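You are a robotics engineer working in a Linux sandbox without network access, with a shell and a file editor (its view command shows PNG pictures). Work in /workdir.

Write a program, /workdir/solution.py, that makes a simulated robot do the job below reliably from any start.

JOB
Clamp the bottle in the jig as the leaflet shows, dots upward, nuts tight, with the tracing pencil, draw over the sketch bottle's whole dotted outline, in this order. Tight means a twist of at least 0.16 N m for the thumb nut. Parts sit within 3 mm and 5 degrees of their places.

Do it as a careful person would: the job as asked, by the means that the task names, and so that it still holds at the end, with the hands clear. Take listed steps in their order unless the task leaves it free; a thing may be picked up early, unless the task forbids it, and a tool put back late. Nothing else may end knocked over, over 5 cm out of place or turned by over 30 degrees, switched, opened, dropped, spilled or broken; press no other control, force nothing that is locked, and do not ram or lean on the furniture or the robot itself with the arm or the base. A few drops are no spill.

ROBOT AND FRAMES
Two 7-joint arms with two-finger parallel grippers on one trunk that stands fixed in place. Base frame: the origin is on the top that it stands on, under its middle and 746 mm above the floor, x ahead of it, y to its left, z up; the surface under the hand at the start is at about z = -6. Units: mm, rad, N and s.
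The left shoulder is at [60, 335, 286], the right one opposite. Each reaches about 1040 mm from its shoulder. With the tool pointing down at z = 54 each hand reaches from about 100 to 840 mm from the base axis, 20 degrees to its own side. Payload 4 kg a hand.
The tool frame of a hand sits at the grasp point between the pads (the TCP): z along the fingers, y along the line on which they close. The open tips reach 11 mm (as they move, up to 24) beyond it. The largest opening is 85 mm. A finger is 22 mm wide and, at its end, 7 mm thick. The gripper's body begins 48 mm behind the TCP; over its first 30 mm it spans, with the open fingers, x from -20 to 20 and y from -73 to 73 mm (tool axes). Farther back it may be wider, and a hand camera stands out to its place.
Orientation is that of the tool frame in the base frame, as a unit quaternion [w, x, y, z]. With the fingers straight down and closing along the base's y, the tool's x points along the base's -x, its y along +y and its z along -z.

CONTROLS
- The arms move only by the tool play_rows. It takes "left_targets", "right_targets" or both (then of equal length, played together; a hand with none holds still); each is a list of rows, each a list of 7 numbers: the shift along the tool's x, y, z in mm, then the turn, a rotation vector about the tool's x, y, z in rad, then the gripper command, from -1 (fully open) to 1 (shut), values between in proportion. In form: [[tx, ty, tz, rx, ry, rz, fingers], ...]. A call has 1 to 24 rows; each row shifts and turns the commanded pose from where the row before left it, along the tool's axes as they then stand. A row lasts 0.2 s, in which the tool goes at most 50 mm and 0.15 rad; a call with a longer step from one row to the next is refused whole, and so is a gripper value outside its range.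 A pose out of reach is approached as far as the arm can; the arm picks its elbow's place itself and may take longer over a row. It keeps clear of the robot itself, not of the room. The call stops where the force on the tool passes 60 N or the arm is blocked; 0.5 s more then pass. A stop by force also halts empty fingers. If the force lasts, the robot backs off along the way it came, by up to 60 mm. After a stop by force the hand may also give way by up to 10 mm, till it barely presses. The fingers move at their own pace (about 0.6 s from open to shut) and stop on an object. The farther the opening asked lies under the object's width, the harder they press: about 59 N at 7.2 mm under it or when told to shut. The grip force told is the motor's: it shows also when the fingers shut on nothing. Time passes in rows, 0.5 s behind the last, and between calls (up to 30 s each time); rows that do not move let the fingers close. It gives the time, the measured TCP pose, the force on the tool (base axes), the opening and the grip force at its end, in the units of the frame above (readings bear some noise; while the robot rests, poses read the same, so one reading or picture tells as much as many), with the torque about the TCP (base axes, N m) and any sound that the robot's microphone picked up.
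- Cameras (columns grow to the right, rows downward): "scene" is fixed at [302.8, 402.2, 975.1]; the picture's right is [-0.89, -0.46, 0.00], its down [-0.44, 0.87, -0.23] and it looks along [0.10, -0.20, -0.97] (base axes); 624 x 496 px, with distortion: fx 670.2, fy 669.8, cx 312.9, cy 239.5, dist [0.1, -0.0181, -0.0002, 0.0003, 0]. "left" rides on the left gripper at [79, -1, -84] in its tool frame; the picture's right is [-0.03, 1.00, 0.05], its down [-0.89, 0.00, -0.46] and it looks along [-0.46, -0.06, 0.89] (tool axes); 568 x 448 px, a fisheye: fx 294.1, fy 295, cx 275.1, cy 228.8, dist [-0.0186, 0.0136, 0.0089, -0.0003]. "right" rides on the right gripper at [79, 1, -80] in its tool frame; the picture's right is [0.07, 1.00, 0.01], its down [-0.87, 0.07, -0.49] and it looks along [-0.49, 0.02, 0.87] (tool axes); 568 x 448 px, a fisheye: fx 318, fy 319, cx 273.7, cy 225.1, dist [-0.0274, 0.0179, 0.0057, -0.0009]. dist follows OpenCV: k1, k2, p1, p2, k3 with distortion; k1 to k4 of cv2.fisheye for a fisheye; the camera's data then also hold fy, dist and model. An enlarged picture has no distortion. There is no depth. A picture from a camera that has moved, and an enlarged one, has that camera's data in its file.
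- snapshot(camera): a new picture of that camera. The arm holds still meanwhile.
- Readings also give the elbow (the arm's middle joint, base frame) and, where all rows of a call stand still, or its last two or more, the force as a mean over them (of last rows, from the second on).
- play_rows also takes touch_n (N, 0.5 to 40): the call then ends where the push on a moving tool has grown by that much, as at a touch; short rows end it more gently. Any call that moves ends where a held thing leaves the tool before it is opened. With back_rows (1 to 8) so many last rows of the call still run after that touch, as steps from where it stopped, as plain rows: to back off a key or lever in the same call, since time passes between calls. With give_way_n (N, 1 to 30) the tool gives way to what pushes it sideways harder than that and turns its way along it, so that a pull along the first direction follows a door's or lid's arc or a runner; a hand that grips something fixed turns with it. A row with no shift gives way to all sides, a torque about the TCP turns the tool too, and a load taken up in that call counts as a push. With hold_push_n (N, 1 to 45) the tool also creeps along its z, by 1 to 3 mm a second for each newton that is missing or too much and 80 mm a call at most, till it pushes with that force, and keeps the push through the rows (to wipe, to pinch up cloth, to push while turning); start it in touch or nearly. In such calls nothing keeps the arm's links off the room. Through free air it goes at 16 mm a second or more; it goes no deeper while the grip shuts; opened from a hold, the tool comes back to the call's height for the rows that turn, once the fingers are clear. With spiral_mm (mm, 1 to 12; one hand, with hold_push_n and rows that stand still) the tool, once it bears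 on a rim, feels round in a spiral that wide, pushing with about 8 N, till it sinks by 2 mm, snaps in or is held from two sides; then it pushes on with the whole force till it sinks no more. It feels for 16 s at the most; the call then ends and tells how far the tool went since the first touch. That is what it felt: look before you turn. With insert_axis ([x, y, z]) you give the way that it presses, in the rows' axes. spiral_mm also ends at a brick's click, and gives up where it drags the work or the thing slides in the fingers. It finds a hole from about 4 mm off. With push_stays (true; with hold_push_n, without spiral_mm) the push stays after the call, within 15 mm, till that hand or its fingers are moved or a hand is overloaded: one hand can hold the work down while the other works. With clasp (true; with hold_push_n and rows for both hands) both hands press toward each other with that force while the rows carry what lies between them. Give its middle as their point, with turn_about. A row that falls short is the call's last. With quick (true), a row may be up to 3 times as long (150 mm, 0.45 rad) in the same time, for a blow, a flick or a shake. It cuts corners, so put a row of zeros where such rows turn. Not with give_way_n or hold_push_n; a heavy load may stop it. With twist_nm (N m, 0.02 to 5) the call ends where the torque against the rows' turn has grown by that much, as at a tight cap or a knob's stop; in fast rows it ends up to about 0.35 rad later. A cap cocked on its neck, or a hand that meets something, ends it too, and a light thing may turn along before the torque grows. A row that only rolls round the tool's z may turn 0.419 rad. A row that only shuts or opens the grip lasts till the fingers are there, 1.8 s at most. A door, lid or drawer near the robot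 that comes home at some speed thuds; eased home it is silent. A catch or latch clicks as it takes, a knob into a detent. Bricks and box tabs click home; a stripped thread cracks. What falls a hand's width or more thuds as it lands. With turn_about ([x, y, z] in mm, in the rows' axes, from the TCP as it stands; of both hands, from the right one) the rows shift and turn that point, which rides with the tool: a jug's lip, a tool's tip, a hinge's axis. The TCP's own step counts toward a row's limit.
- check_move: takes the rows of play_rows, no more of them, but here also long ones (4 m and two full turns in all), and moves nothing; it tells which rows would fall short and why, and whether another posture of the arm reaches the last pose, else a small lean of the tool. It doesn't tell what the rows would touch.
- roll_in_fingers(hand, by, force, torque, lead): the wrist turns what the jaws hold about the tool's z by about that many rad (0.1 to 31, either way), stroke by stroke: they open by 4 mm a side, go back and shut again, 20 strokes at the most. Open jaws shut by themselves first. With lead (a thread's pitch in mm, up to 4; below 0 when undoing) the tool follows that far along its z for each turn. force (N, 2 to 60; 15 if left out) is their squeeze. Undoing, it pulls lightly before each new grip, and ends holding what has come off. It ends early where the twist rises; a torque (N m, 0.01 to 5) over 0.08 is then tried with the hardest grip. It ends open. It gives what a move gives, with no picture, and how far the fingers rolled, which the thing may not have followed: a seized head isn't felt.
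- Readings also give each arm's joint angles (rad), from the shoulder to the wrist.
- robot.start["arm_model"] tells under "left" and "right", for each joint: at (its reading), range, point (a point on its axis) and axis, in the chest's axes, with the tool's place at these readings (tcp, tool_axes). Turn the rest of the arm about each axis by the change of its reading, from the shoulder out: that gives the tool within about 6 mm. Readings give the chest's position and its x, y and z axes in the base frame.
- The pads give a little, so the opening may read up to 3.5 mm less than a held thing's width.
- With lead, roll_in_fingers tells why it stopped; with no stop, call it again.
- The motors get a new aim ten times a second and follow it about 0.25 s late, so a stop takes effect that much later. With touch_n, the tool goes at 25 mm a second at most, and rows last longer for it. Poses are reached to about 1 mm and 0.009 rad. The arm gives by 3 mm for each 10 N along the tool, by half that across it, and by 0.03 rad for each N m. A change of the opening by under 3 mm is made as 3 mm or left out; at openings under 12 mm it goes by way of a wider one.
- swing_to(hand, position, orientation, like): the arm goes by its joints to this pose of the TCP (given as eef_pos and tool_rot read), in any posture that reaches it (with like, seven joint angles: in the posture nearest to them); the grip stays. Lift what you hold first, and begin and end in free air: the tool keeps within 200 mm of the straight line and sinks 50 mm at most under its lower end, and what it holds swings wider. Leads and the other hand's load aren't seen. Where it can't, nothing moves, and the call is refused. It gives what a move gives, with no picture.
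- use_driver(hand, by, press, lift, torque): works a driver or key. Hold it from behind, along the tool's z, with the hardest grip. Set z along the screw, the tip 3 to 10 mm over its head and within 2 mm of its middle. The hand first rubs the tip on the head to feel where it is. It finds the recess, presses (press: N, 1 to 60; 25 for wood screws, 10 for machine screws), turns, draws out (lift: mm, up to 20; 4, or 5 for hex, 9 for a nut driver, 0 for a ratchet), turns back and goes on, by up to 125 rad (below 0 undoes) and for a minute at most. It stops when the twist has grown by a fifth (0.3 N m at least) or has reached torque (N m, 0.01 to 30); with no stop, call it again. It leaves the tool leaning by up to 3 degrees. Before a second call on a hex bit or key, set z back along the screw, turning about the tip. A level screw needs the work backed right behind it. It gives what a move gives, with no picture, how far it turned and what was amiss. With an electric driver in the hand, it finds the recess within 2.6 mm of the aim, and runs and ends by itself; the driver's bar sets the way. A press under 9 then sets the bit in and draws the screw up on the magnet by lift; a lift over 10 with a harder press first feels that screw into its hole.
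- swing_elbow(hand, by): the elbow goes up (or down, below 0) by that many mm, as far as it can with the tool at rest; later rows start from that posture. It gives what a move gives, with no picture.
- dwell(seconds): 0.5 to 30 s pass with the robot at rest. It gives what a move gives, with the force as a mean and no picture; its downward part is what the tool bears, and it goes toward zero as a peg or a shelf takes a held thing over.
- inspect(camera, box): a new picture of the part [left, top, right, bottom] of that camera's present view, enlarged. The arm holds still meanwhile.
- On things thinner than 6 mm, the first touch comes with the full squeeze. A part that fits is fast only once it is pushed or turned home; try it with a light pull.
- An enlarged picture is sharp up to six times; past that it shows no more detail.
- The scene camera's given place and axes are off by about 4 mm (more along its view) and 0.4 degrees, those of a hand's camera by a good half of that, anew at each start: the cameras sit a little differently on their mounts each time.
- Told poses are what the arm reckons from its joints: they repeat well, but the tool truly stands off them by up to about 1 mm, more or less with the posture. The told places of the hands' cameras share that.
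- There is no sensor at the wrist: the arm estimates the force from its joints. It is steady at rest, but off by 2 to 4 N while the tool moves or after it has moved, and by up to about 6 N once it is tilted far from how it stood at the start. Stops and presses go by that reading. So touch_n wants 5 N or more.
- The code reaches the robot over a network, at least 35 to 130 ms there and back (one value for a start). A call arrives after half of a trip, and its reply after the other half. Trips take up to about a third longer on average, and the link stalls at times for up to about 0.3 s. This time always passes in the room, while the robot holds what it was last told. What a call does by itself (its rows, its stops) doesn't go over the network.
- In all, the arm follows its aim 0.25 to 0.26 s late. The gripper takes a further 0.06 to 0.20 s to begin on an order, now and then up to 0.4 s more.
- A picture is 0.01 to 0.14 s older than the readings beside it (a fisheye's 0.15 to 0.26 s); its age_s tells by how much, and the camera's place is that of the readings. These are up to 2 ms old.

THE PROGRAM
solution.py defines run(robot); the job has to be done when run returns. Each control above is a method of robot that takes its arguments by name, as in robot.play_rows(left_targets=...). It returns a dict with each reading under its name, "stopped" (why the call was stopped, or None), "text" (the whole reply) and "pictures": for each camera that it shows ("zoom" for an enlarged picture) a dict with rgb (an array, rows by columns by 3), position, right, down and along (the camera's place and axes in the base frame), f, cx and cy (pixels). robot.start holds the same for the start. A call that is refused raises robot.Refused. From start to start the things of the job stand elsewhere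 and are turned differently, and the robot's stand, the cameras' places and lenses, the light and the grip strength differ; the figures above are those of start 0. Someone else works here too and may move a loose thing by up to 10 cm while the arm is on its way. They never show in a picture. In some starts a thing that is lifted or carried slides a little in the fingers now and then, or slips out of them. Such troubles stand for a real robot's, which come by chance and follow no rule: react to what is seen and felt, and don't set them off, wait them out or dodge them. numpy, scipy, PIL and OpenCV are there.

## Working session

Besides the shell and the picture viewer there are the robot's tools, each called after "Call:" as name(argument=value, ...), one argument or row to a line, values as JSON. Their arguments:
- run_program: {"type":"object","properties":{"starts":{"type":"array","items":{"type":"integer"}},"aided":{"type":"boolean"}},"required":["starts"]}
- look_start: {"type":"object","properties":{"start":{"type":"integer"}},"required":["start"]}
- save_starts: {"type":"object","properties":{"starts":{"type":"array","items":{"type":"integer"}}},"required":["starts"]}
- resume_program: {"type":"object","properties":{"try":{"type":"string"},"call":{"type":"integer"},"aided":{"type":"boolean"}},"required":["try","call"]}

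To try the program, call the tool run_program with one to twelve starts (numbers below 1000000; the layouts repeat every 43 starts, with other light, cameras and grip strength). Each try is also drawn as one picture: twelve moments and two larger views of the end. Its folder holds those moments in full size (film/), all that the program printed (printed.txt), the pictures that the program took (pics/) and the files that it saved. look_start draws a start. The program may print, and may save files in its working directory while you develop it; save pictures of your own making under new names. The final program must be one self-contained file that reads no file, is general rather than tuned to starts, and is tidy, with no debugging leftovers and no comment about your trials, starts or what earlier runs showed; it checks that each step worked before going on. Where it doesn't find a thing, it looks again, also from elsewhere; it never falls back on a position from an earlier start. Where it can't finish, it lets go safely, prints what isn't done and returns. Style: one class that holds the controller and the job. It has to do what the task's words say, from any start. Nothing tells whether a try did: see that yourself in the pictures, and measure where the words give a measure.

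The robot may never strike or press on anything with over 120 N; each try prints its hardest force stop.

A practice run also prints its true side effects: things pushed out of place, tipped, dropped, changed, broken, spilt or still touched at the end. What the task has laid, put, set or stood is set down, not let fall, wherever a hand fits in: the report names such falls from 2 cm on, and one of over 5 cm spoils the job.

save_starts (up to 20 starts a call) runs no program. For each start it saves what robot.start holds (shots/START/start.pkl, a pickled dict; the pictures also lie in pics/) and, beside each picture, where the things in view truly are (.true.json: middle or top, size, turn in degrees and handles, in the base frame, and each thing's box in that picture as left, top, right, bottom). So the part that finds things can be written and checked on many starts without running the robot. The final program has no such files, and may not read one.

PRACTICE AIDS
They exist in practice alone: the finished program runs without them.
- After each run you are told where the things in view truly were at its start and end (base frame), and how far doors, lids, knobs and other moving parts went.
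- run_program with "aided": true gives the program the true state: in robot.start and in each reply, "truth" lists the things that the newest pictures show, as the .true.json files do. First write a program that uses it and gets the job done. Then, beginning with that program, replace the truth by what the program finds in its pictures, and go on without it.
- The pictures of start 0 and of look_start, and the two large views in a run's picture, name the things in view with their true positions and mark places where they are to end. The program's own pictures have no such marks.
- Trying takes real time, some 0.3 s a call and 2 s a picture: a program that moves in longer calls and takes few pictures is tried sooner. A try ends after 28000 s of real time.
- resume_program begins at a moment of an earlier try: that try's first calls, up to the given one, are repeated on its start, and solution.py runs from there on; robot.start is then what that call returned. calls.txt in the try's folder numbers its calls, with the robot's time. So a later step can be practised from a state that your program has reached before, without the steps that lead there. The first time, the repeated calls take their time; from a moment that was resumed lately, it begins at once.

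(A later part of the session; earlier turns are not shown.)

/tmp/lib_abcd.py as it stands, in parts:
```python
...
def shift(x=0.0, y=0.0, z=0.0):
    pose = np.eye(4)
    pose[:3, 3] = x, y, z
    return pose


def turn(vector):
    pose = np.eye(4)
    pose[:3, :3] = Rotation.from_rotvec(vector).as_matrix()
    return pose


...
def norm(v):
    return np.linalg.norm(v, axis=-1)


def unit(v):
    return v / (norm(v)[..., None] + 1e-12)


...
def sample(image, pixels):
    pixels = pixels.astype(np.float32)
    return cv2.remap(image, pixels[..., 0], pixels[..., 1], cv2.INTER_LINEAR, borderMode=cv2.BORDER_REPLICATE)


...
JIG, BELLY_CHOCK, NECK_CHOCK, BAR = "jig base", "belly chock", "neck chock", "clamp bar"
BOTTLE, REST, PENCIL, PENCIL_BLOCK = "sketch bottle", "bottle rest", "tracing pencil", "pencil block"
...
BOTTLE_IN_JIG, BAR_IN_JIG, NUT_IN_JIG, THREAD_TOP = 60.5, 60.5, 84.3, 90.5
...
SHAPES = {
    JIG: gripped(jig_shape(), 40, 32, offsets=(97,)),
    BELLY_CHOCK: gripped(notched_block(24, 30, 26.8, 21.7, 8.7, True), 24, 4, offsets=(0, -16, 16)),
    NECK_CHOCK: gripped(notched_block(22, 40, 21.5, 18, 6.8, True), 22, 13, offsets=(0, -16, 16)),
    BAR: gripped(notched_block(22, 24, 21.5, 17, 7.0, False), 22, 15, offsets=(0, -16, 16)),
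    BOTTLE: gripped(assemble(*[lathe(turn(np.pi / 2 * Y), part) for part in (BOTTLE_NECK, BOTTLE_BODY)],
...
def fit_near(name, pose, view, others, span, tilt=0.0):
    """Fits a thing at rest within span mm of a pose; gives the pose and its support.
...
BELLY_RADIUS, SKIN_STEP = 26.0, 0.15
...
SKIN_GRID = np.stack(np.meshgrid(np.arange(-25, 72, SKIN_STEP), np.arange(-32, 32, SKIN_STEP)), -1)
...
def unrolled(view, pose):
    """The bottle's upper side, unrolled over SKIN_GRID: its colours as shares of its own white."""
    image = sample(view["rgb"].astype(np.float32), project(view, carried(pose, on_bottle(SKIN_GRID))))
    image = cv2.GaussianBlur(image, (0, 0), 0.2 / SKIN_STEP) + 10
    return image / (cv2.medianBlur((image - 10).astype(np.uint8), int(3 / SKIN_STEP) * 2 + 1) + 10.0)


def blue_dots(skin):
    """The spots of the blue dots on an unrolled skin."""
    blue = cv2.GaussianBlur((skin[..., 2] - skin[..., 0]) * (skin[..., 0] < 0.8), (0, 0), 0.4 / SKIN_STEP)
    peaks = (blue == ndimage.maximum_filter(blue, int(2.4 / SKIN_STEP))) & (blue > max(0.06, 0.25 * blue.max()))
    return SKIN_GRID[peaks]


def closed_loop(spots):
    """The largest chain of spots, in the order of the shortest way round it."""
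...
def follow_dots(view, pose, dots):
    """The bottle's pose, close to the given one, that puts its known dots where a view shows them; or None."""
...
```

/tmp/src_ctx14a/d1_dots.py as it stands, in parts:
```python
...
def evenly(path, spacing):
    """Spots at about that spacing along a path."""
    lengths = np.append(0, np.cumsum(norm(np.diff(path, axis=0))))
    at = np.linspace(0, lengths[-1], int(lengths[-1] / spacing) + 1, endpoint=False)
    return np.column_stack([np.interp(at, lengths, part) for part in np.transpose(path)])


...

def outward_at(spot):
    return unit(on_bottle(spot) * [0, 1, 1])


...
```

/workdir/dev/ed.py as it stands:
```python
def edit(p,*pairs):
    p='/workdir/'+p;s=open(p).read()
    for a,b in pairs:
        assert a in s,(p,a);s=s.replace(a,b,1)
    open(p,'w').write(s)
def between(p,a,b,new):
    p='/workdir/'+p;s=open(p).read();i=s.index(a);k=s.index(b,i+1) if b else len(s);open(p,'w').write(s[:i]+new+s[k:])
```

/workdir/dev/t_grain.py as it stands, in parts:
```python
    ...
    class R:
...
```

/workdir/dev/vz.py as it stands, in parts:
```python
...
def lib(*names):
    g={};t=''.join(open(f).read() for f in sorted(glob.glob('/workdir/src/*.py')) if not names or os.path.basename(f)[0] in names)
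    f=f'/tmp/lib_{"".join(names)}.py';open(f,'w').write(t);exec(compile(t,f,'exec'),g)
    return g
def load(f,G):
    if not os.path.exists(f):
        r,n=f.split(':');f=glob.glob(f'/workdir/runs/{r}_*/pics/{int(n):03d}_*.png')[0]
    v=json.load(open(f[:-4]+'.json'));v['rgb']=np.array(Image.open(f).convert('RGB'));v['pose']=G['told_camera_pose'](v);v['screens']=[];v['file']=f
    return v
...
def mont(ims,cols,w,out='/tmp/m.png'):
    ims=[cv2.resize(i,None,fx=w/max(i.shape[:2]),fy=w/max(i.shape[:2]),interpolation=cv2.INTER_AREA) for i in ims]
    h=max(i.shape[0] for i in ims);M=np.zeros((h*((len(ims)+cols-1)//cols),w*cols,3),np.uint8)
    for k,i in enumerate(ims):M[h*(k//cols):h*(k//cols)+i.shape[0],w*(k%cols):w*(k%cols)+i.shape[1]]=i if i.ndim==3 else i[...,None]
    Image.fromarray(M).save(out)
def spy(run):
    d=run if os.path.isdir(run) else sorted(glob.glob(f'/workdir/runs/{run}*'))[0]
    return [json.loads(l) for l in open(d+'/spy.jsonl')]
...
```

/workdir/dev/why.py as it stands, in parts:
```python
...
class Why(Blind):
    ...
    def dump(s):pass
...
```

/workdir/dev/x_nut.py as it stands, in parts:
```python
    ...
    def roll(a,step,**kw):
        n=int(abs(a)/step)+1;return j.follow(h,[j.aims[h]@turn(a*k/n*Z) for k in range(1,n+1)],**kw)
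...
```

View /tmp/m.png

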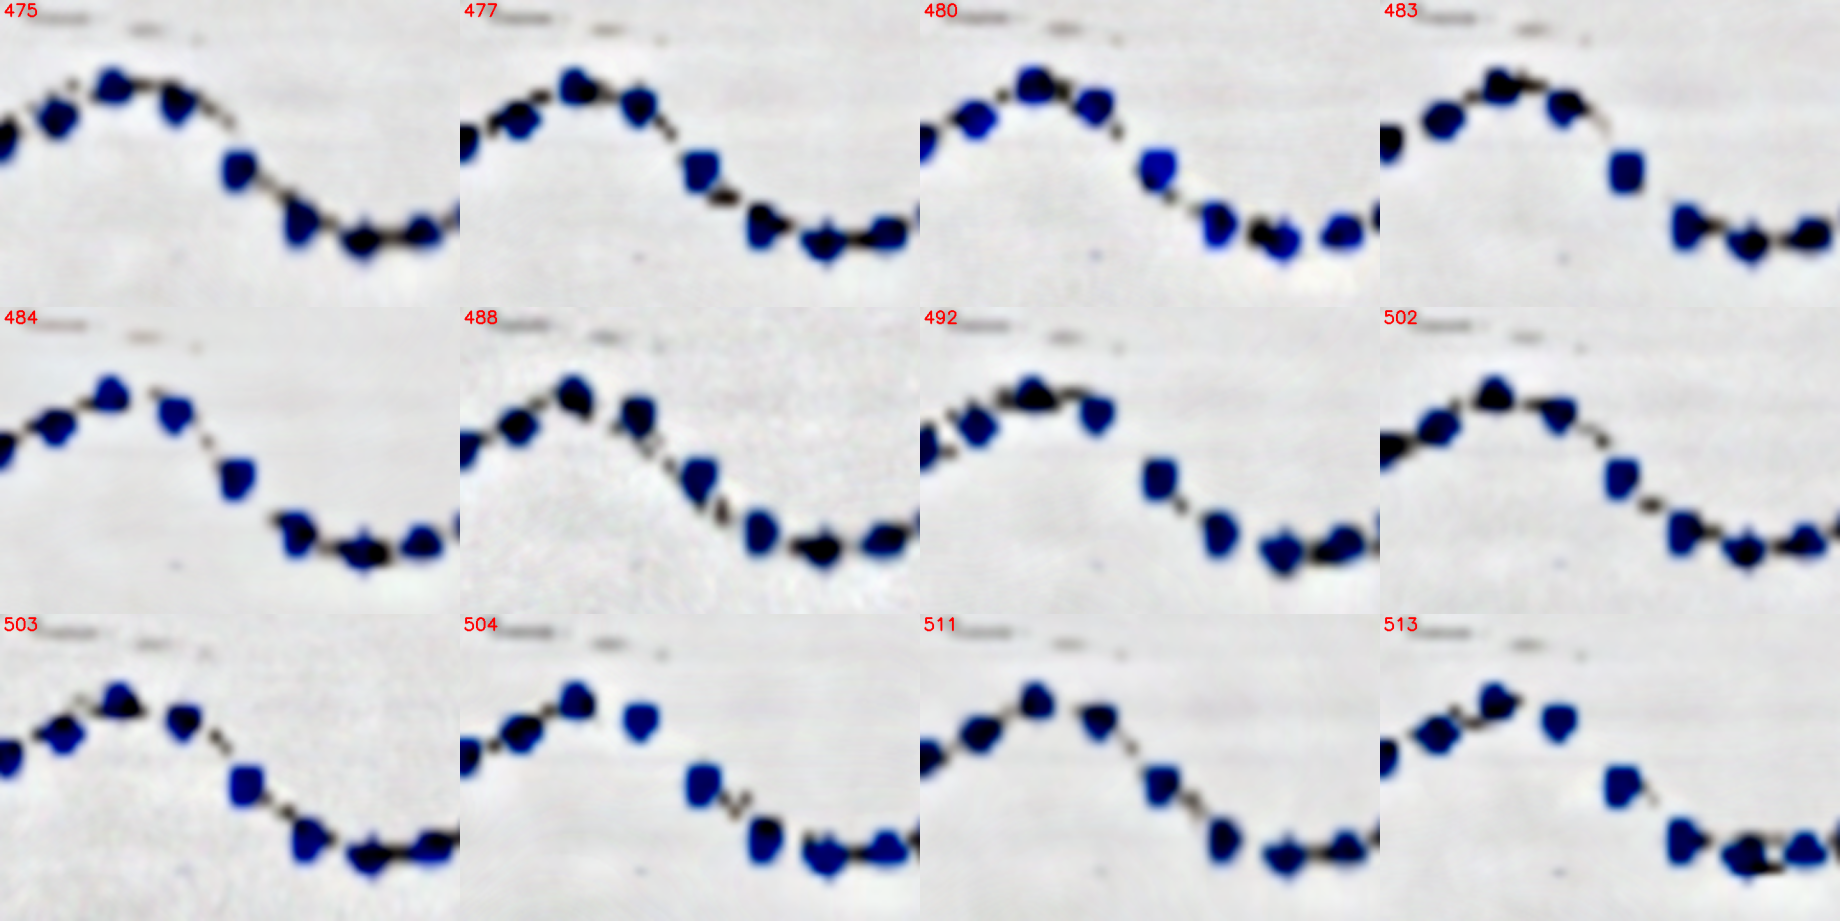

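```bash
cd /workdir/dev && export OMP_NUM_THREADS=1 && cat > waist.py <<'EOF'
import sys,glob,re,pickle,json
from vz import *
G=lib('a','b','c','d');globals().update({k:v for k,v in G.items() if not k.startswith('__')})
rows=[]
for d in sorted(glob.glob('/workdir/runs/04[345]_*')):
    try:st=pickle.load(open(d+'/end.pkl','rb'))
    except Exception as e:continue
    M=st.get('marks')
    if M is None or len(M)<60:continue
    f=max(glob.glob(d+'/skin*.png'),key=lambda f:int(re.findall(r'skin(\d+)',f)[0]));skin=cv2.imread(f)[...,::-1]/200.
    dots=closed_loop(blue_dots(skin))
    if len(dots)!=44:continue
    o=np.array([dots[:,0].min(),dots[:,1].mean()]);D=dots-o
    N=[e['note'] for e in map(json.loads,open(d+'/spy.jsonl')) if 'note' in e]
    T=[]
    for n in N:
        if n.startswith('trace'):
            a=re.findall(r'\[([^\]]*)\]',n);T.append((np.array(a[0].split(),float),np.array(a[1].split(),float)))
    steps=norm(np.diff(M,axis=0))
    for sg in (1,-1):
        i=norm(D-[22,11.5*sg]).argmin();k=norm(D-[26,16*sg]).argmin()
        t=np.linspace(.3,.7,12)[:,None];P=dots[i]+t*(dots[k]-dots[i]);nor=unit(dots[k]-dots[i])[::-1]*[1,-1]
        cells=(P[:,None]+np.arange(-1.5,1.51,.1)[:,None]*nor-SKIN_GRID[0,0])/SKIN_STEP
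        dark=(1-sample(skin[...,2].astype(np.float32),cells).min(1)).mean()
        m=norm(M-[o[0]+24,14*sg]).argmin();best=None
        for felt,dm in T:
            for s0 in range(max(0,m-len(dm)),min(m,len(steps)-len(dm))+1):
                if len(dm)>4:
                    e=np.abs(steps[s0:s0+len(dm)]-dm).mean()
                    if best is None or e<best[0]:best=e,felt,dm,m-s0
        if best and best[0]<.1:
            _,felt,dm,j=best;j2=j+len(felt)-1-len(dm)
            rows.append((sg,dark,d[-12:-9]+d[-3:],j,felt[max(0,j2-4):j2+3],dm[max(0,j-4):j+2]))
for r in sorted(rows,key=lambda r:r[:2]):print(r[0],'%.2f'%r[1],*r[2:])
EOF
python3 waist.py
```

```text
-1 -0.00 043375 4 [2.6 1.7 0.2 2.8 4.  1.7 0.1] [1.7 2.5 1.3 1.3 3.3 3. ]
-1 0.00 043393 4 [ 2.6 -0.4  4.3  3.4  2.3  0.4  2.3] [3.  0.2 0.4 2.9 3.3 2.1]
-1 0.02 045417 3 [ 2.6  4.5  4.  -0.3  1.7  2.2] [0.8 0.9 3.2 3.7 2.2]
-1 0.03 045418 3 [2.6 4.  3.3 1.9 0.7 1.6] [0.7 1.4 3.3 3.  1.5]
-1 0.03 045409 4 [2.6 2.  1.4 3.9 2.2 1.8 1.8] [1.6 1.7 1.  3.1 1.7 2.2]
-1 0.05 043376 3 [2.6 3.3 1.8 3.9 3.5 0.7] [2.1 3.1 1.5 2.2 3. ]
-1 0.06 045429 4 [ 2.6  4.4  4.5  2.2 -0.8  2.2  1.6] [0.8 1.4 2.1 3.4 1.4 2.3]
-1 0.12 043381 3 [2.6 3.  3.3 0.5 1.7 2.2] [1.1 2.4 3.5 2.3 2.4]
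-1 0.12 043374 4 [2.6 3.5 3.8 3.3 2.3 0.6 4.2] [0.5 0.9 1.8 3.6 3.4 1.6]
-1 0.15 045426 3 [2.6 0.5 3.1 2.8 1.9 2.1] [3.2 1.3 2.6 1.9 1.3]
-1 0.16 045434 5 [ 2.8  3.   2.7  0.2 -0.8  0.7  0.9] [0.5 1.6 2.3 2.6 3.3 6. ]
-1 0.17 043379 4 [2.6 1.4 3.1 1.7 3.9 3.4 2.9] [1.8 2.  1.6 1.  2.7 2.8]
-1 0.18 045420 1 [2.6 2.3 2.8 5.2] [2.  2.6 1.3]
-1 0.19 045406 4 [2.6 2.8 2.2 3.3 2.3 2.2 3.4] [1.8 1.5 1.4 2.8 2.  1.4]
-1 0.19 043384 3 [2.6 2.7 2.6 1.3 1.8 3.1] [2.  2.  2.9 2.2 1.5]
-1 0.20 045432 3 [2.6 2.9 3.4 4.1 2.6 3.2] [2.5 2.2 1.2 3.6 2.9]
-1 0.21 043398 4 [2.6 4.6 0.8 0.8 3.2 3.8 2.8] [0.6 2.9 2.3 0.3 2.5 2.7]
-1 0.24 043389 3 [2.6 0.1 2.3 3.3 1.9 3.6] [2.  1.7 2.2 2.4 2. ]
-1 0.25 045441 3 [2.6 1.9 2.  2.7 0.8 2. ] [2.1 2.6 1.9 3.4 1.1]
-1 0.27 045416 4 [2.6 3.6 2.5 3.2 2.9 3.4 2.5] [0.6 1.5 1.5 2.4 2.7 2.4]
-1 0.28 045425 2 [2.6 2.5 2.3 1.6 2.2] [0.2 1.5 2.5 0.7]
1 -0.00 043375 4 [ 4.7  2.7 -1.3 -0.  -0.3  1.7  4.1] [0.2 0.3 1.9 3.4 9.9 0.2]
1 0.01 043379 2 [ 2.6  4.5  3.7 -0.5  2.6] [2.3 3.1 2.8 1.8]
1 0.01 045409 4 [2.6 3.6 2.4 0.8 3.5 2.5 3.6] [1.1 1.4 2.8 1.7 2.  0.2]
1 0.04 045406 4 [2.3 2.8 3.5 5.2 0.3 1.1 2.5] [2.3 3.2 1.1 0.3 3.8 4.9]
1 0.05 045417 4 [ 4.   5.   3.9  2.7 -0.5  1.3  3.3] [0.6 1.2 1.2 2.4 4.5 4.3]
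1 0.06 045416 5 [3.9 3.6 2.  1.7 1.6 2.  0. ] [0.4 1.8 2.6 2.3 1.9 4. ]
1 0.08 043376 4 [ 2.6  3.7 -0.9  3.5  3.9  0.7  2.7] [0.5 3.9 1.8 1.2 2.8 1.6]
1 0.10 043389 4 [2.6 3.8 2.4 0.3 3.2 0.2 2.3] [0.8 1.6 1.9 0.7 2.9 2.3]
1 0.12 043374 4 [2.6 1.4 1.2 2.4 1.6 0.7 2.7] [1.4 1.5 1.8 1.3 2.8 2.3]
1 0.12 045426 5 [ 4.6  2.1  1.9  3.6  4.1 -0.3  2.6] [2.3 1.8 0.8 0.7 3.6 2.6]
1 0.15 045432 3 [2.6 2.6 3.3 2.9 2.9 2.4] [2.1 1.6 1.6 3.4 2.4]
1 0.15 043393 5 [1.3 1.2 2.6 2.1 2.1 0.9 1.9] [1.7 0.5 0.6 1.6 3.2 1.7]
1 0.15 043381 4 [2.6 2.9 0.8 2.3 2.3 0.7 1.2] [2.4 2.6 0.6 1.6 3.1 2. ]
1 0.16 045429 3 [ 2.6  3.3  2.9  1.5  1.5 -0.3  2. ] [0.7 2.3 2.2 2.6 4.6]
1 0.17 045418 4 [2.6 4.6 4.3 4.  1.  1.3 1.2] [0.5 1.3 2.  3.1 2.7 2.5]
1 0.22 045434 4 [ 2.6  2.7  2.8  0.6  2.6  3.3 -0.3] [2.5 1.3 2.6 0.6 1.2 4.2]
1 0.22 045425 3 [2.6 2.9 2.2 1.5 0.9 1.6] [2.  1.7 2.6 1.8 3.3]
1 0.23 045420 4 [2.6 2.2 4.3 2.9 3.3 3.5 1.8] [0.9 0.7 1.2 2.8 2.9 3.2]
1 0.23 043398 5 [2.  3.4 2.2 2.1 2.8 2.6 2.3] [1.6 2.5 1.4 0.6 2.9 2.7]
1 0.27 043384 3 [2.6 1.2 0.8 1.6 1.7 2.3] [3.  2.2 1.3 1.  4. ]
1 0.35 045441 3 [2.6 3.2 3.  2.5 2.5 2.9] [0.7 3.4 3.1 2.8 1.1]
```

```bash
cd /workdir/dev && export OMP_NUM_THREADS=1 && cat > regskins.py <<'EOF'
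import sys,glob,re,importlib,pickle
from vz import *
G=lib('a','b','c','d');globals().update({k:v for k,v in G.items() if not k.startswith('__')})
run=sys.argv[1];E=importlib.import_module('ends'+run).E
out={}
for s,e in E.items():
    jig=shift(*e[0][:2],e[0][2]-50)@turn(np.radians(e[0][3])*Z)
    fs=sorted(glob.glob(f'/workdir/runs/{run}_start{s}/pics/*_zoom.png'),key=lambda f:int(re.findall(r'(\d+)_zoom',f)[0]))
    for _ in range(2):jig,sj=fit_near(JIG,jig,load(fs[-3],G),[(SHAPES[BOTTLE]['solids'],jig@shift(z=BOTTLE_IN_JIG))],8)
    pose,sb=fit_near(BOTTLE,jig@shift(z=BOTTLE_IN_JIG),load(fs[-2],G),[(SHAPES[JIG]['solids'],jig)],5)
    v=load(fs[-1],G);dots=closed_loop(blue_dots(unrolled(v,pose)));pose=pose@turn(-dots[:,1].mean()/BELLY_RADIUS*X)
    top=unrolled(v,pose);dots=closed_loop(blue_dots(top))
    J=[json.load(open(f[:-4]+'.json')) for f in fs];num=[int(re.findall(r'(\d+)_zoom',f)[0]) for f in fs]
    regs=[]
    for i in range(len(fs)-4,0,-1):
        if num[i]-num[i-1]==1 and num[i+1]-num[i]>1 and J[i-1]['f']>2*J[i]['f']:
            v=load(fs[i],G)
            try:p=follow_dots(v,pose,dots)
            except Exception:p=None
            if p is not None:regs.append((num[i],unrolled(v,p).astype(np.float16)))
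        if regs and regs[-1][0]-num[i]>120:break
    out[s]=dict(dots=dots,top=top,regs=regs[::-1]);print(s,len(regs),regs[0][0],flush=True)
pickle.dump(out,open(f'/tmp/regs{run}.pkl','wb'))
x0,x1,y0,y1=[int(t/SKIN_STEP) for t in(-3+25,66+25,-25+32,25+32)]
mont([(o['regs'][-1][1].astype(np.float32)[y0:y1,x0:x1].clip(.4,1.05)*390-156).clip(0,255).astype(np.uint8) for o in out.values()],4,470)
EOF
time python3 regskins.py 046
```

```text
Traceback (most recent call last):
  File "/workdir/dev/regskins.py", line 22, in <module>
    out[s]=dict(dots=dots,top=top,regs=regs[::-1]);print(s,len(regs),regs[0][0],flush=True)
                                                                     ~~~~^^^
IndexError: list index out of range

real	0m1.816s
user	0m1.236s
sys	0m0.300s
```

View /tmp/m.png

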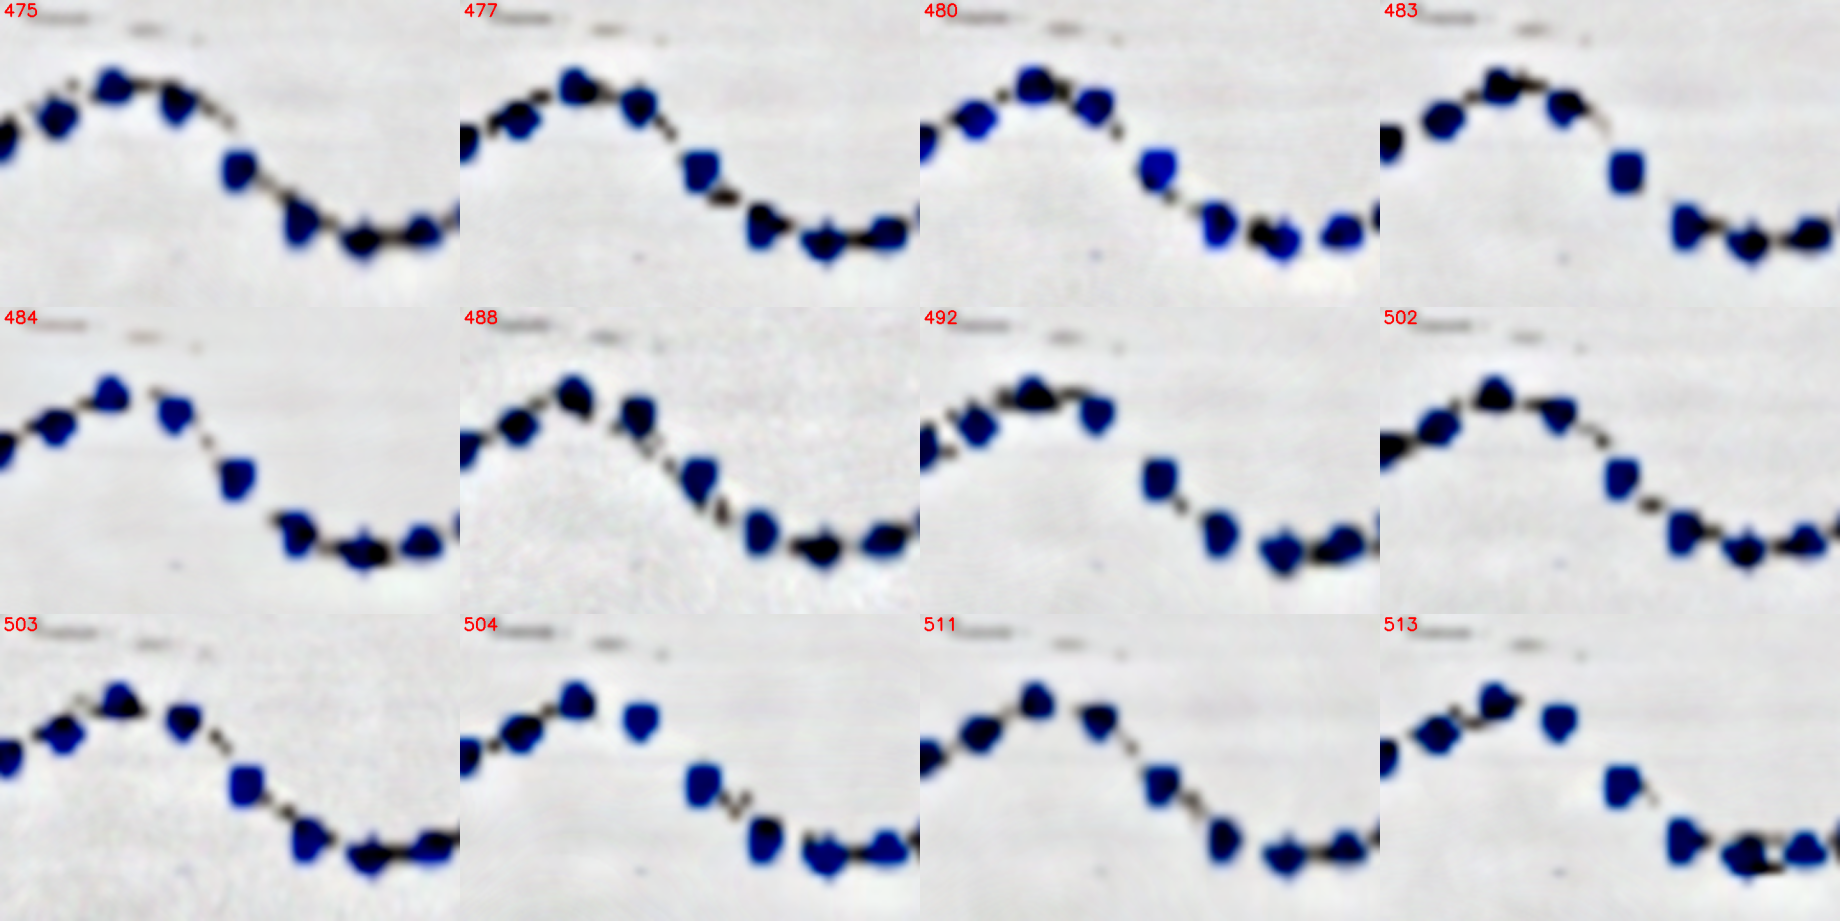

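```bash
cd /workdir/dev && export OMP_NUM_THREADS=1 && for f in $(ls -v ../runs/046_start475/pics/*_zoom.json | tail -18); do echo -n "$(basename $f) $(grep -o '"f": [0-9.]*' $f); "; done; echo; sed -i "s/ and J\[i-1\]\['f'\]>2\*J\[i\]\['f'\]//" regskins.py && time python3 regskins.py 046
```

```text
1736_zoom.json "f": 1154.7; 1760_zoom.json "f": 2118.9; 1761_zoom.json "f": 1144.3; 1784_zoom.json "f": 2118.9; 1785_zoom.json "f": 1154.7; 1803_zoom.json "f": 2118.9; 1804_zoom.json "f": 1154.7; 1820_zoom.json "f": 2118.9; 1821_zoom.json "f": 1145.3; 1853_zoom.json "f": 1022.0; 1855_zoom.json "f": 1022.0; 1879_zoom.json "f": 1290.7; 1881_zoom.json "f": 1298.6; 1883_zoom.json "f": 1289.4; 1888_zoom.json "f": 407.4; 1890_zoom.json "f": 407.4; 1891_zoom.json "f": 564.8; 1892_zoom.json "f": 1142.3; 
475 26 1821
477 26 1543
480 25 1997
483 25 1796
484 25 1856
488 27 2711
492 26 1906
502 26 2196
503 26 1773
504 29 2084
511 28 1669
513 25 2123
real	0m57.584s
user	0m51.364s
sys	0m4.373s
```

View /tmp/m.png

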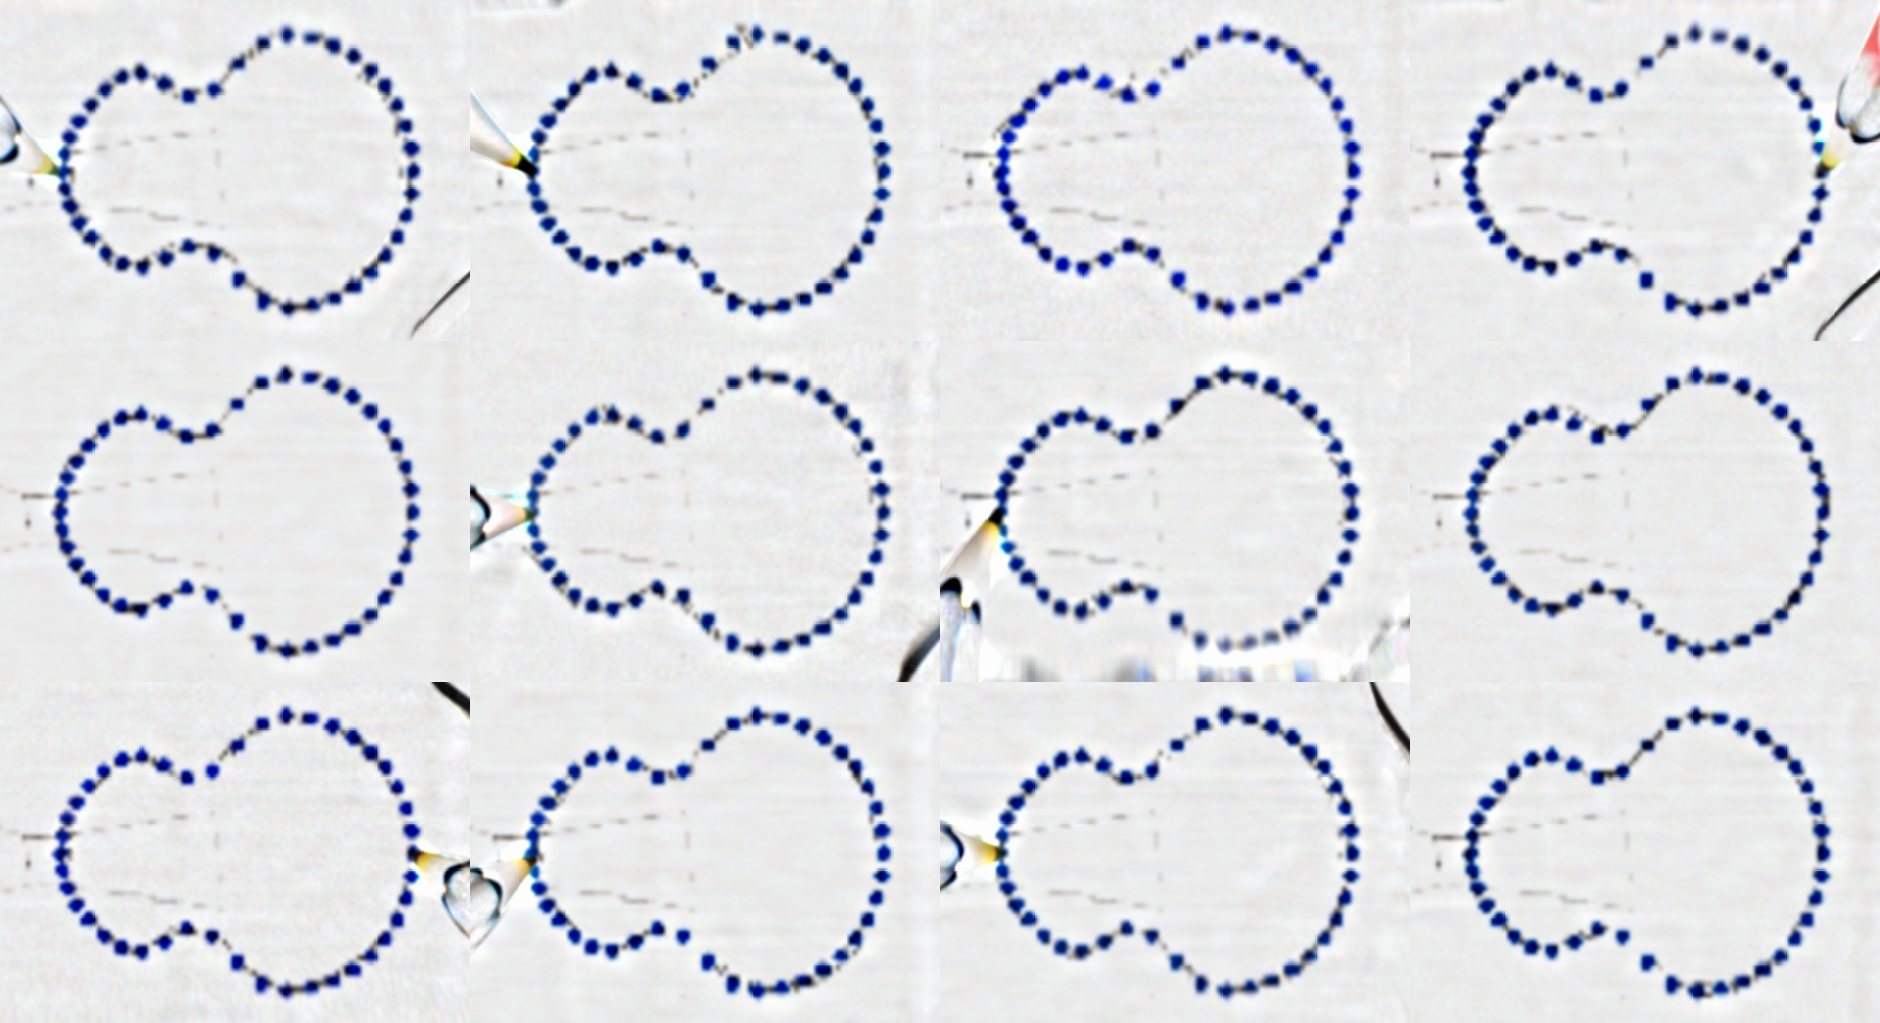

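```bash
cd /workdir/dev && export OMP_NUM_THREADS=1 && python3 - <<'EOF'
from ed import edit
edit('src/d1_dots.py',
("def outward_at(spot):",
'''def line_breaks(skin, dots):
    """The spots halfway between those neighbouring dots that the skin shows no line between."""
    steps = np.roll(dots, -1, 0) - dots
    for middle, step in zip(dots + steps / 2, steps):
        lengthwise = np.outer(np.linspace(-1, 1, 9) * max(norm(step) / 2 - 1.7, 0), unit(step))
        across = np.outer(np.linspace(-1.6, 1.6, 17), unit(step)[::-1] * [1, -1])
        cells = (middle + lengthwise[:, None] + across - SKIN_GRID[0, 0]) / SKIN_STEP
        if sample(skin.mean(-1).astype(np.float32), cells).min() > 0.93:
            yield middle


def outward_at(spot):'''))
EOF
cat > t_breaks.py <<'EOF'
import pickle,sys
from vz import *
G=lib('a','b','c','d');globals().update({k:v for k,v in G.items() if not k.startswith('__')})
for s,o in pickle.load(open(f'/tmp/regs{sys.argv[1]}.pkl','rb')).items():
    d=o['dots'];f=lambda sk:[tuple(int(v) for v in (m-[d[:,0].min(),0]).round()) for m in line_breaks(sk.astype(np.float32),d)]
    print(s,[len(f(k)) for _,k in o['regs']]);print('    last',f(o['regs'][-1][1]),'top',f(o['top']))
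EOF
python3 t_breaks.py 046
```

```text
475 [35, 34, 34, 34, 31, 29, 25, 24, 22, 20, 19, 18, 15, 11, 11, 11, 10, 10, 9, 7, 5, 5, 4, 3, 4, 3]
    last [(35, -20), (50, 8), (31, -20)] top [(35, -20), (41, -18), (44, -16)]
477 [36, 37, 35, 35, 31, 30, 26, 27, 25, 22, 18, 16, 14, 15, 12, 11, 10, 9, 9, 9, 9, 9, 6, 4, 4, 4]
    last [(35, -20), (38, -19), (51, -5), (3, 9)] top [(35, -20), (51, -5), (3, 9)]
480 [32, 32, 32, 34, 31, 27, 24, 24, 22, 22, 21, 18, 15, 13, 12, 10, 10, 9, 9, 9, 8, 9, 7, 6, 2]
    last [(51, 2), (13, -14)] top [(51, 2), (10, 14), (13, -14)]
483 [32, 33, 31, 30, 29, 26, 25, 24, 21, 20, 21, 17, 17, 14, 14, 14, 14, 14, 12, 12, 10, 9, 9, 9, 9]
    last [(32, -20), (5, 11), (28, 17), (50, 8), (51, -5), (45, -16), (42, -18), (39, -19), (35, -20)] top [(5, 11), (14, 14), (28, 17), (50, 8), (45, -16), (39, -19), (35, -20)]
484 [35, 37, 37, 35, 31, 30, 25, 23, 21, 19, 18, 15, 14, 14, 14, 11, 9, 10, 10, 9, 6, 6, 6, 7, 4]
    last [(50, 8), (44, -16), (41, -18), (34, -20)] top [(50, 8), (44, -16), (41, -18), (34, -20)]
488 [36, 37, 38, 38, 36, 34, 32, 31, 30, 28, 25, 21, 18, 16, 14, 12, 12, 10, 9, 9, 9, 8, 7, 6, 6, 6, 6]
    last [(50, -8), (50, 8), (20, 11), (8, 13), (3, 9), (8, -13)] top [(50, -8), (50, 8), (20, 11), (8, 13), (3, 9), (8, -13)]
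492 [33, 35, 34, 32, 30, 31, 29, 25, 25, 23, 20, 17, 17, 16, 15, 14, 12, 13, 13, 11, 11, 10, 8, 9, 7, 7]
    last [(38, -19), (51, 5), (50, 8), (46, 14), (31, 20), (24, 14), (7, 13)] top [(38, -19), (51, 5), (50, 8), (46, 14), (41, 18), (31, 20), (24, 14), (7, 13)]
502 [32, 25, 25, 21, 21, 20, 18, 17, 16, 15, 13, 15, 14, 14, 9, 12, 11, 10, 11, 7, 9, 13, 7, 8, 7, 5]
    last [(38, -19), (44, -16), (3, 9), (13, -14), (17, -12)] top [(38, -19), (44, -16), (3, 9), (13, -14), (17, -12)]
503 [38, 36, 34, 34, 32, 30, 28, 28, 27, 24, 23, 19, 16, 14, 16, 14, 14, 15, 12, 12, 12, 11, 11, 11, 10, 10]
    last [(32, -20), (21, -12), (8, -13), (4, -9), (3, 9), (50, 8), (52, -2), (51, -5), (50, -8), (39, -19)] top [(32, -20), (21, -12), (8, -13), (4, -9), (3, 9), (50, 8), (52, 2), (52, -2), (51, -5), (50, -8), (39, -19)]
504 [37, 36, 37, 37, 36, 32, 34, 31, 29, 28, 25, 23, 21, 18, 18, 17, 19, 18, 17, 16, 17, 15, 14, 12, 13, 13, 13, 13, 11]
    last [(38, -19), (41, -18), (52, -2), (52, 2), (51, 5), (50, 8), (24, 14), (20, 12), (8, 13), (8, -13), (13, -14)] top [(38, -19), (41, -18), (52, -2), (52, 2), (51, 5), (50, 8), (24, 14), (20, 12), (8, 13), (8, -13), (13, -14)]
511 [36, 36, 34, 34, 34, 33, 28, 28, 26, 25, 23, 18, 18, 17, 16, 12, 12, 11, 11, 10, 10, 10, 8, 5, 6, 6, 6, 6]
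    last [(31, -20), (5, 11), (20, 12), (31, 20), (41, 18), (52, 2)] top [(31, -20), (5, 11), (31, 20), (41, 18), (52, 2)]
513 [33, 34, 32, 32, 30, 28, 27, 28, 23, 16, 15, 13, 14, 11, 11, 10, 11, 11, 10, 10, 10, 8, 8, 7, 8]
    last [(7, -13), (3, 9), (13, 14), (20, 12), (24, 14), (47, 14), (51, 5), (38, -19)] top [(7, -13), (3, 9), (20, 12), (24, 14), (47, 14), (51, 5), (38, -19)]
```

```bash
cd /workdir/dev && export OMP_NUM_THREADS=1 && python3 - <<'EOF'
from ed import between
between('src/d1_dots.py','def line_breaks','def outward_at','''def pencil_specks(before, after):
    """The spots that are darker on a skin than anything close by was before."""
    return SKIN_GRID[ndimage.minimum_filter(before[..., 2], 3).clip(max=1) - after[..., 2] > 0.06]


''')
EOF
cat > t_breaks.py <<'EOF'
import pickle,sys
from vz import *
G=lib('a','b','c','d');globals().update({k:v for k,v in G.items() if not k.startswith('__')})
ims=[];x0,x1,y0,y1=[int(t/SKIN_STEP) for t in(-3+25,66+25,-25+32,25+32)]
for s,o in pickle.load(open(f'/tmp/regs{sys.argv[1]}.pkl','rb')).items():
    d=o['dots'];loop=evenly([*d,d[0]],.25);R=[k.astype(np.float32) for _,k in o['regs']]
    pen=[((k[...,0]-k[...,2])>.2).sum()>10 for k in R];R=[k for k,p in zip(R,pen) if p]
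    far=[cdist(loop,pencil_specks(R[0],k)).min(1,initial=9) for k in R]
    lab,n=ndimage.label(far[-1]>1.5)
    print(s,[int((f>1.5).sum()) for f in far],[(round(float(far[-1][lab==i].max()),1),*[int(v) for v in (loop[lab==i].mean(0)-[d[:,0].min(),0]).round()]) for i in range(1,n+1)])
    for k in (R[4],R[-1]):
        im=(k.clip(.4,1.05)*390-156).clip(0,255).astype(np.uint8);c=((pencil_specks(R[0],k)-SKIN_GRID[0,0])/SKIN_STEP).round().astype(int);im[c[:,1],c[:,0]]=(255,0,0);ims.append(im[y0:y1,x0:x1])
mont(ims,6,330)
EOF
python3 t_breaks.py 046
```

```text
475 [605, 566, 504, 467, 434, 371, 338, 317, 302, 248, 188, 111, 96, 78, 77, 86, 52, 52, 34, 34, 34, 28, 27, 23] [(3.2, 34, -20), (1.7, 51, -3), (2.3, 2, -7), (1.7, 33, -20)]
477 [608, 592, 522, 467, 424, 364, 304, 271, 203, 150, 109, 97, 80, 77, 87, 72, 71, 68, 67, 66, 62, 23, 31, 20] [(2.5, 35, -20), (1.8, 51, -6), (1.8, 0, 3), (1.6, 2, -7)]
480 [606, 546, 484, 430, 373, 316, 297, 288, 229, 159, 106, 63, 39, 36, 34, 34, 28, 20, 21, 22, 15, 13] [(2.1, 9, 14), (2.0, 2, -6)]
483 [609, 596, 513, 489, 434, 376, 305, 282, 251, 191, 130, 107, 96, 91, 97, 82, 89, 79, 64, 56, 45, 25, 24] [(1.6, 26, -16), (1.8, 29, 18), (1.6, 44, -16), (3.8, 36, -20)]
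484 [608, 552, 456, 451, 408, 330, 235, 198, 128, 108, 145, 65, 49, 49, 47, 37, 33, 52, 29, 7, 5, 10, 0] []
488 [606, 594, 551, 526, 490, 448, 396, 370, 323, 264, 180, 127, 112, 86, 80, 77, 49, 50, 39, 39, 39, 36, 35, 32, 32] [(2.2, 50, -7), (2.1, 50, 7), (1.5, 29, 19), (1.7, 3, 8), (2.1, 1, 4), (2.1, 2, -6), (2.0, 8, -14)]
492 [608, 574, 538, 503, 453, 440, 320, 297, 235, 217, 156, 122, 118, 108, 106, 65, 79, 59, 60, 60, 48, 46, 65, 65] [(2.2, 51, 4), (1.9, 50, 9), (3.6, 31, 20), (3.5, 24, 14), (3.5, 8, 13)]
502 [610, 293, 286, 264, 259, 253, 250, 220, 168, 125, 90, 91, 79, 67, 43, 57, 64, 57, 57, 66, 59, 149, 63, 53, 58] [(3.9, 32, 19), (1.5, 19, 11), (1.5, 9, 14), (1.7, 17, -12)]
503 [612, 591, 551, 506, 458, 430, 360, 349, 299, 257, 193, 129, 137, 122, 134, 95, 72, 49, 46, 52, 36, 36, 19, 14] [(2.5, 22, -12), (1.5, 1, 3), (1.8, 51, -7), (1.6, 38, -19)]
504 [606, 574, 566, 503, 478, 467, 412, 390, 349, 303, 272, 235, 195, 183, 185, 177, 159, 150, 132, 127, 121, 97, 107, 97, 97, 97, 66] [(2.1, 37, -19), (2.4, 52, 0), (4.6, 24, 13), (3.1, 9, 13), (1.8, 1, 4), (1.6, 1, -5), (2.1, 14, -13)]
511 [605, 593, 593, 531, 450, 416, 357, 306, 273, 213, 174, 124, 70, 62, 51, 49, 43, 37, 34, 35, 17, 20, 7, 6, 5, 5] [(2.0, 5, 11), (1.6, 32, 20)]
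513 [611, 549, 500, 484, 438, 427, 349, 333, 271, 199, 150, 114, 106, 69, 73, 67, 49, 51, 51, 52, 49, 42, 35, 34] [(4.2, 24, 14), (1.7, 29, 19), (2.1, 47, 14), (1.8, 38, -19)]
```

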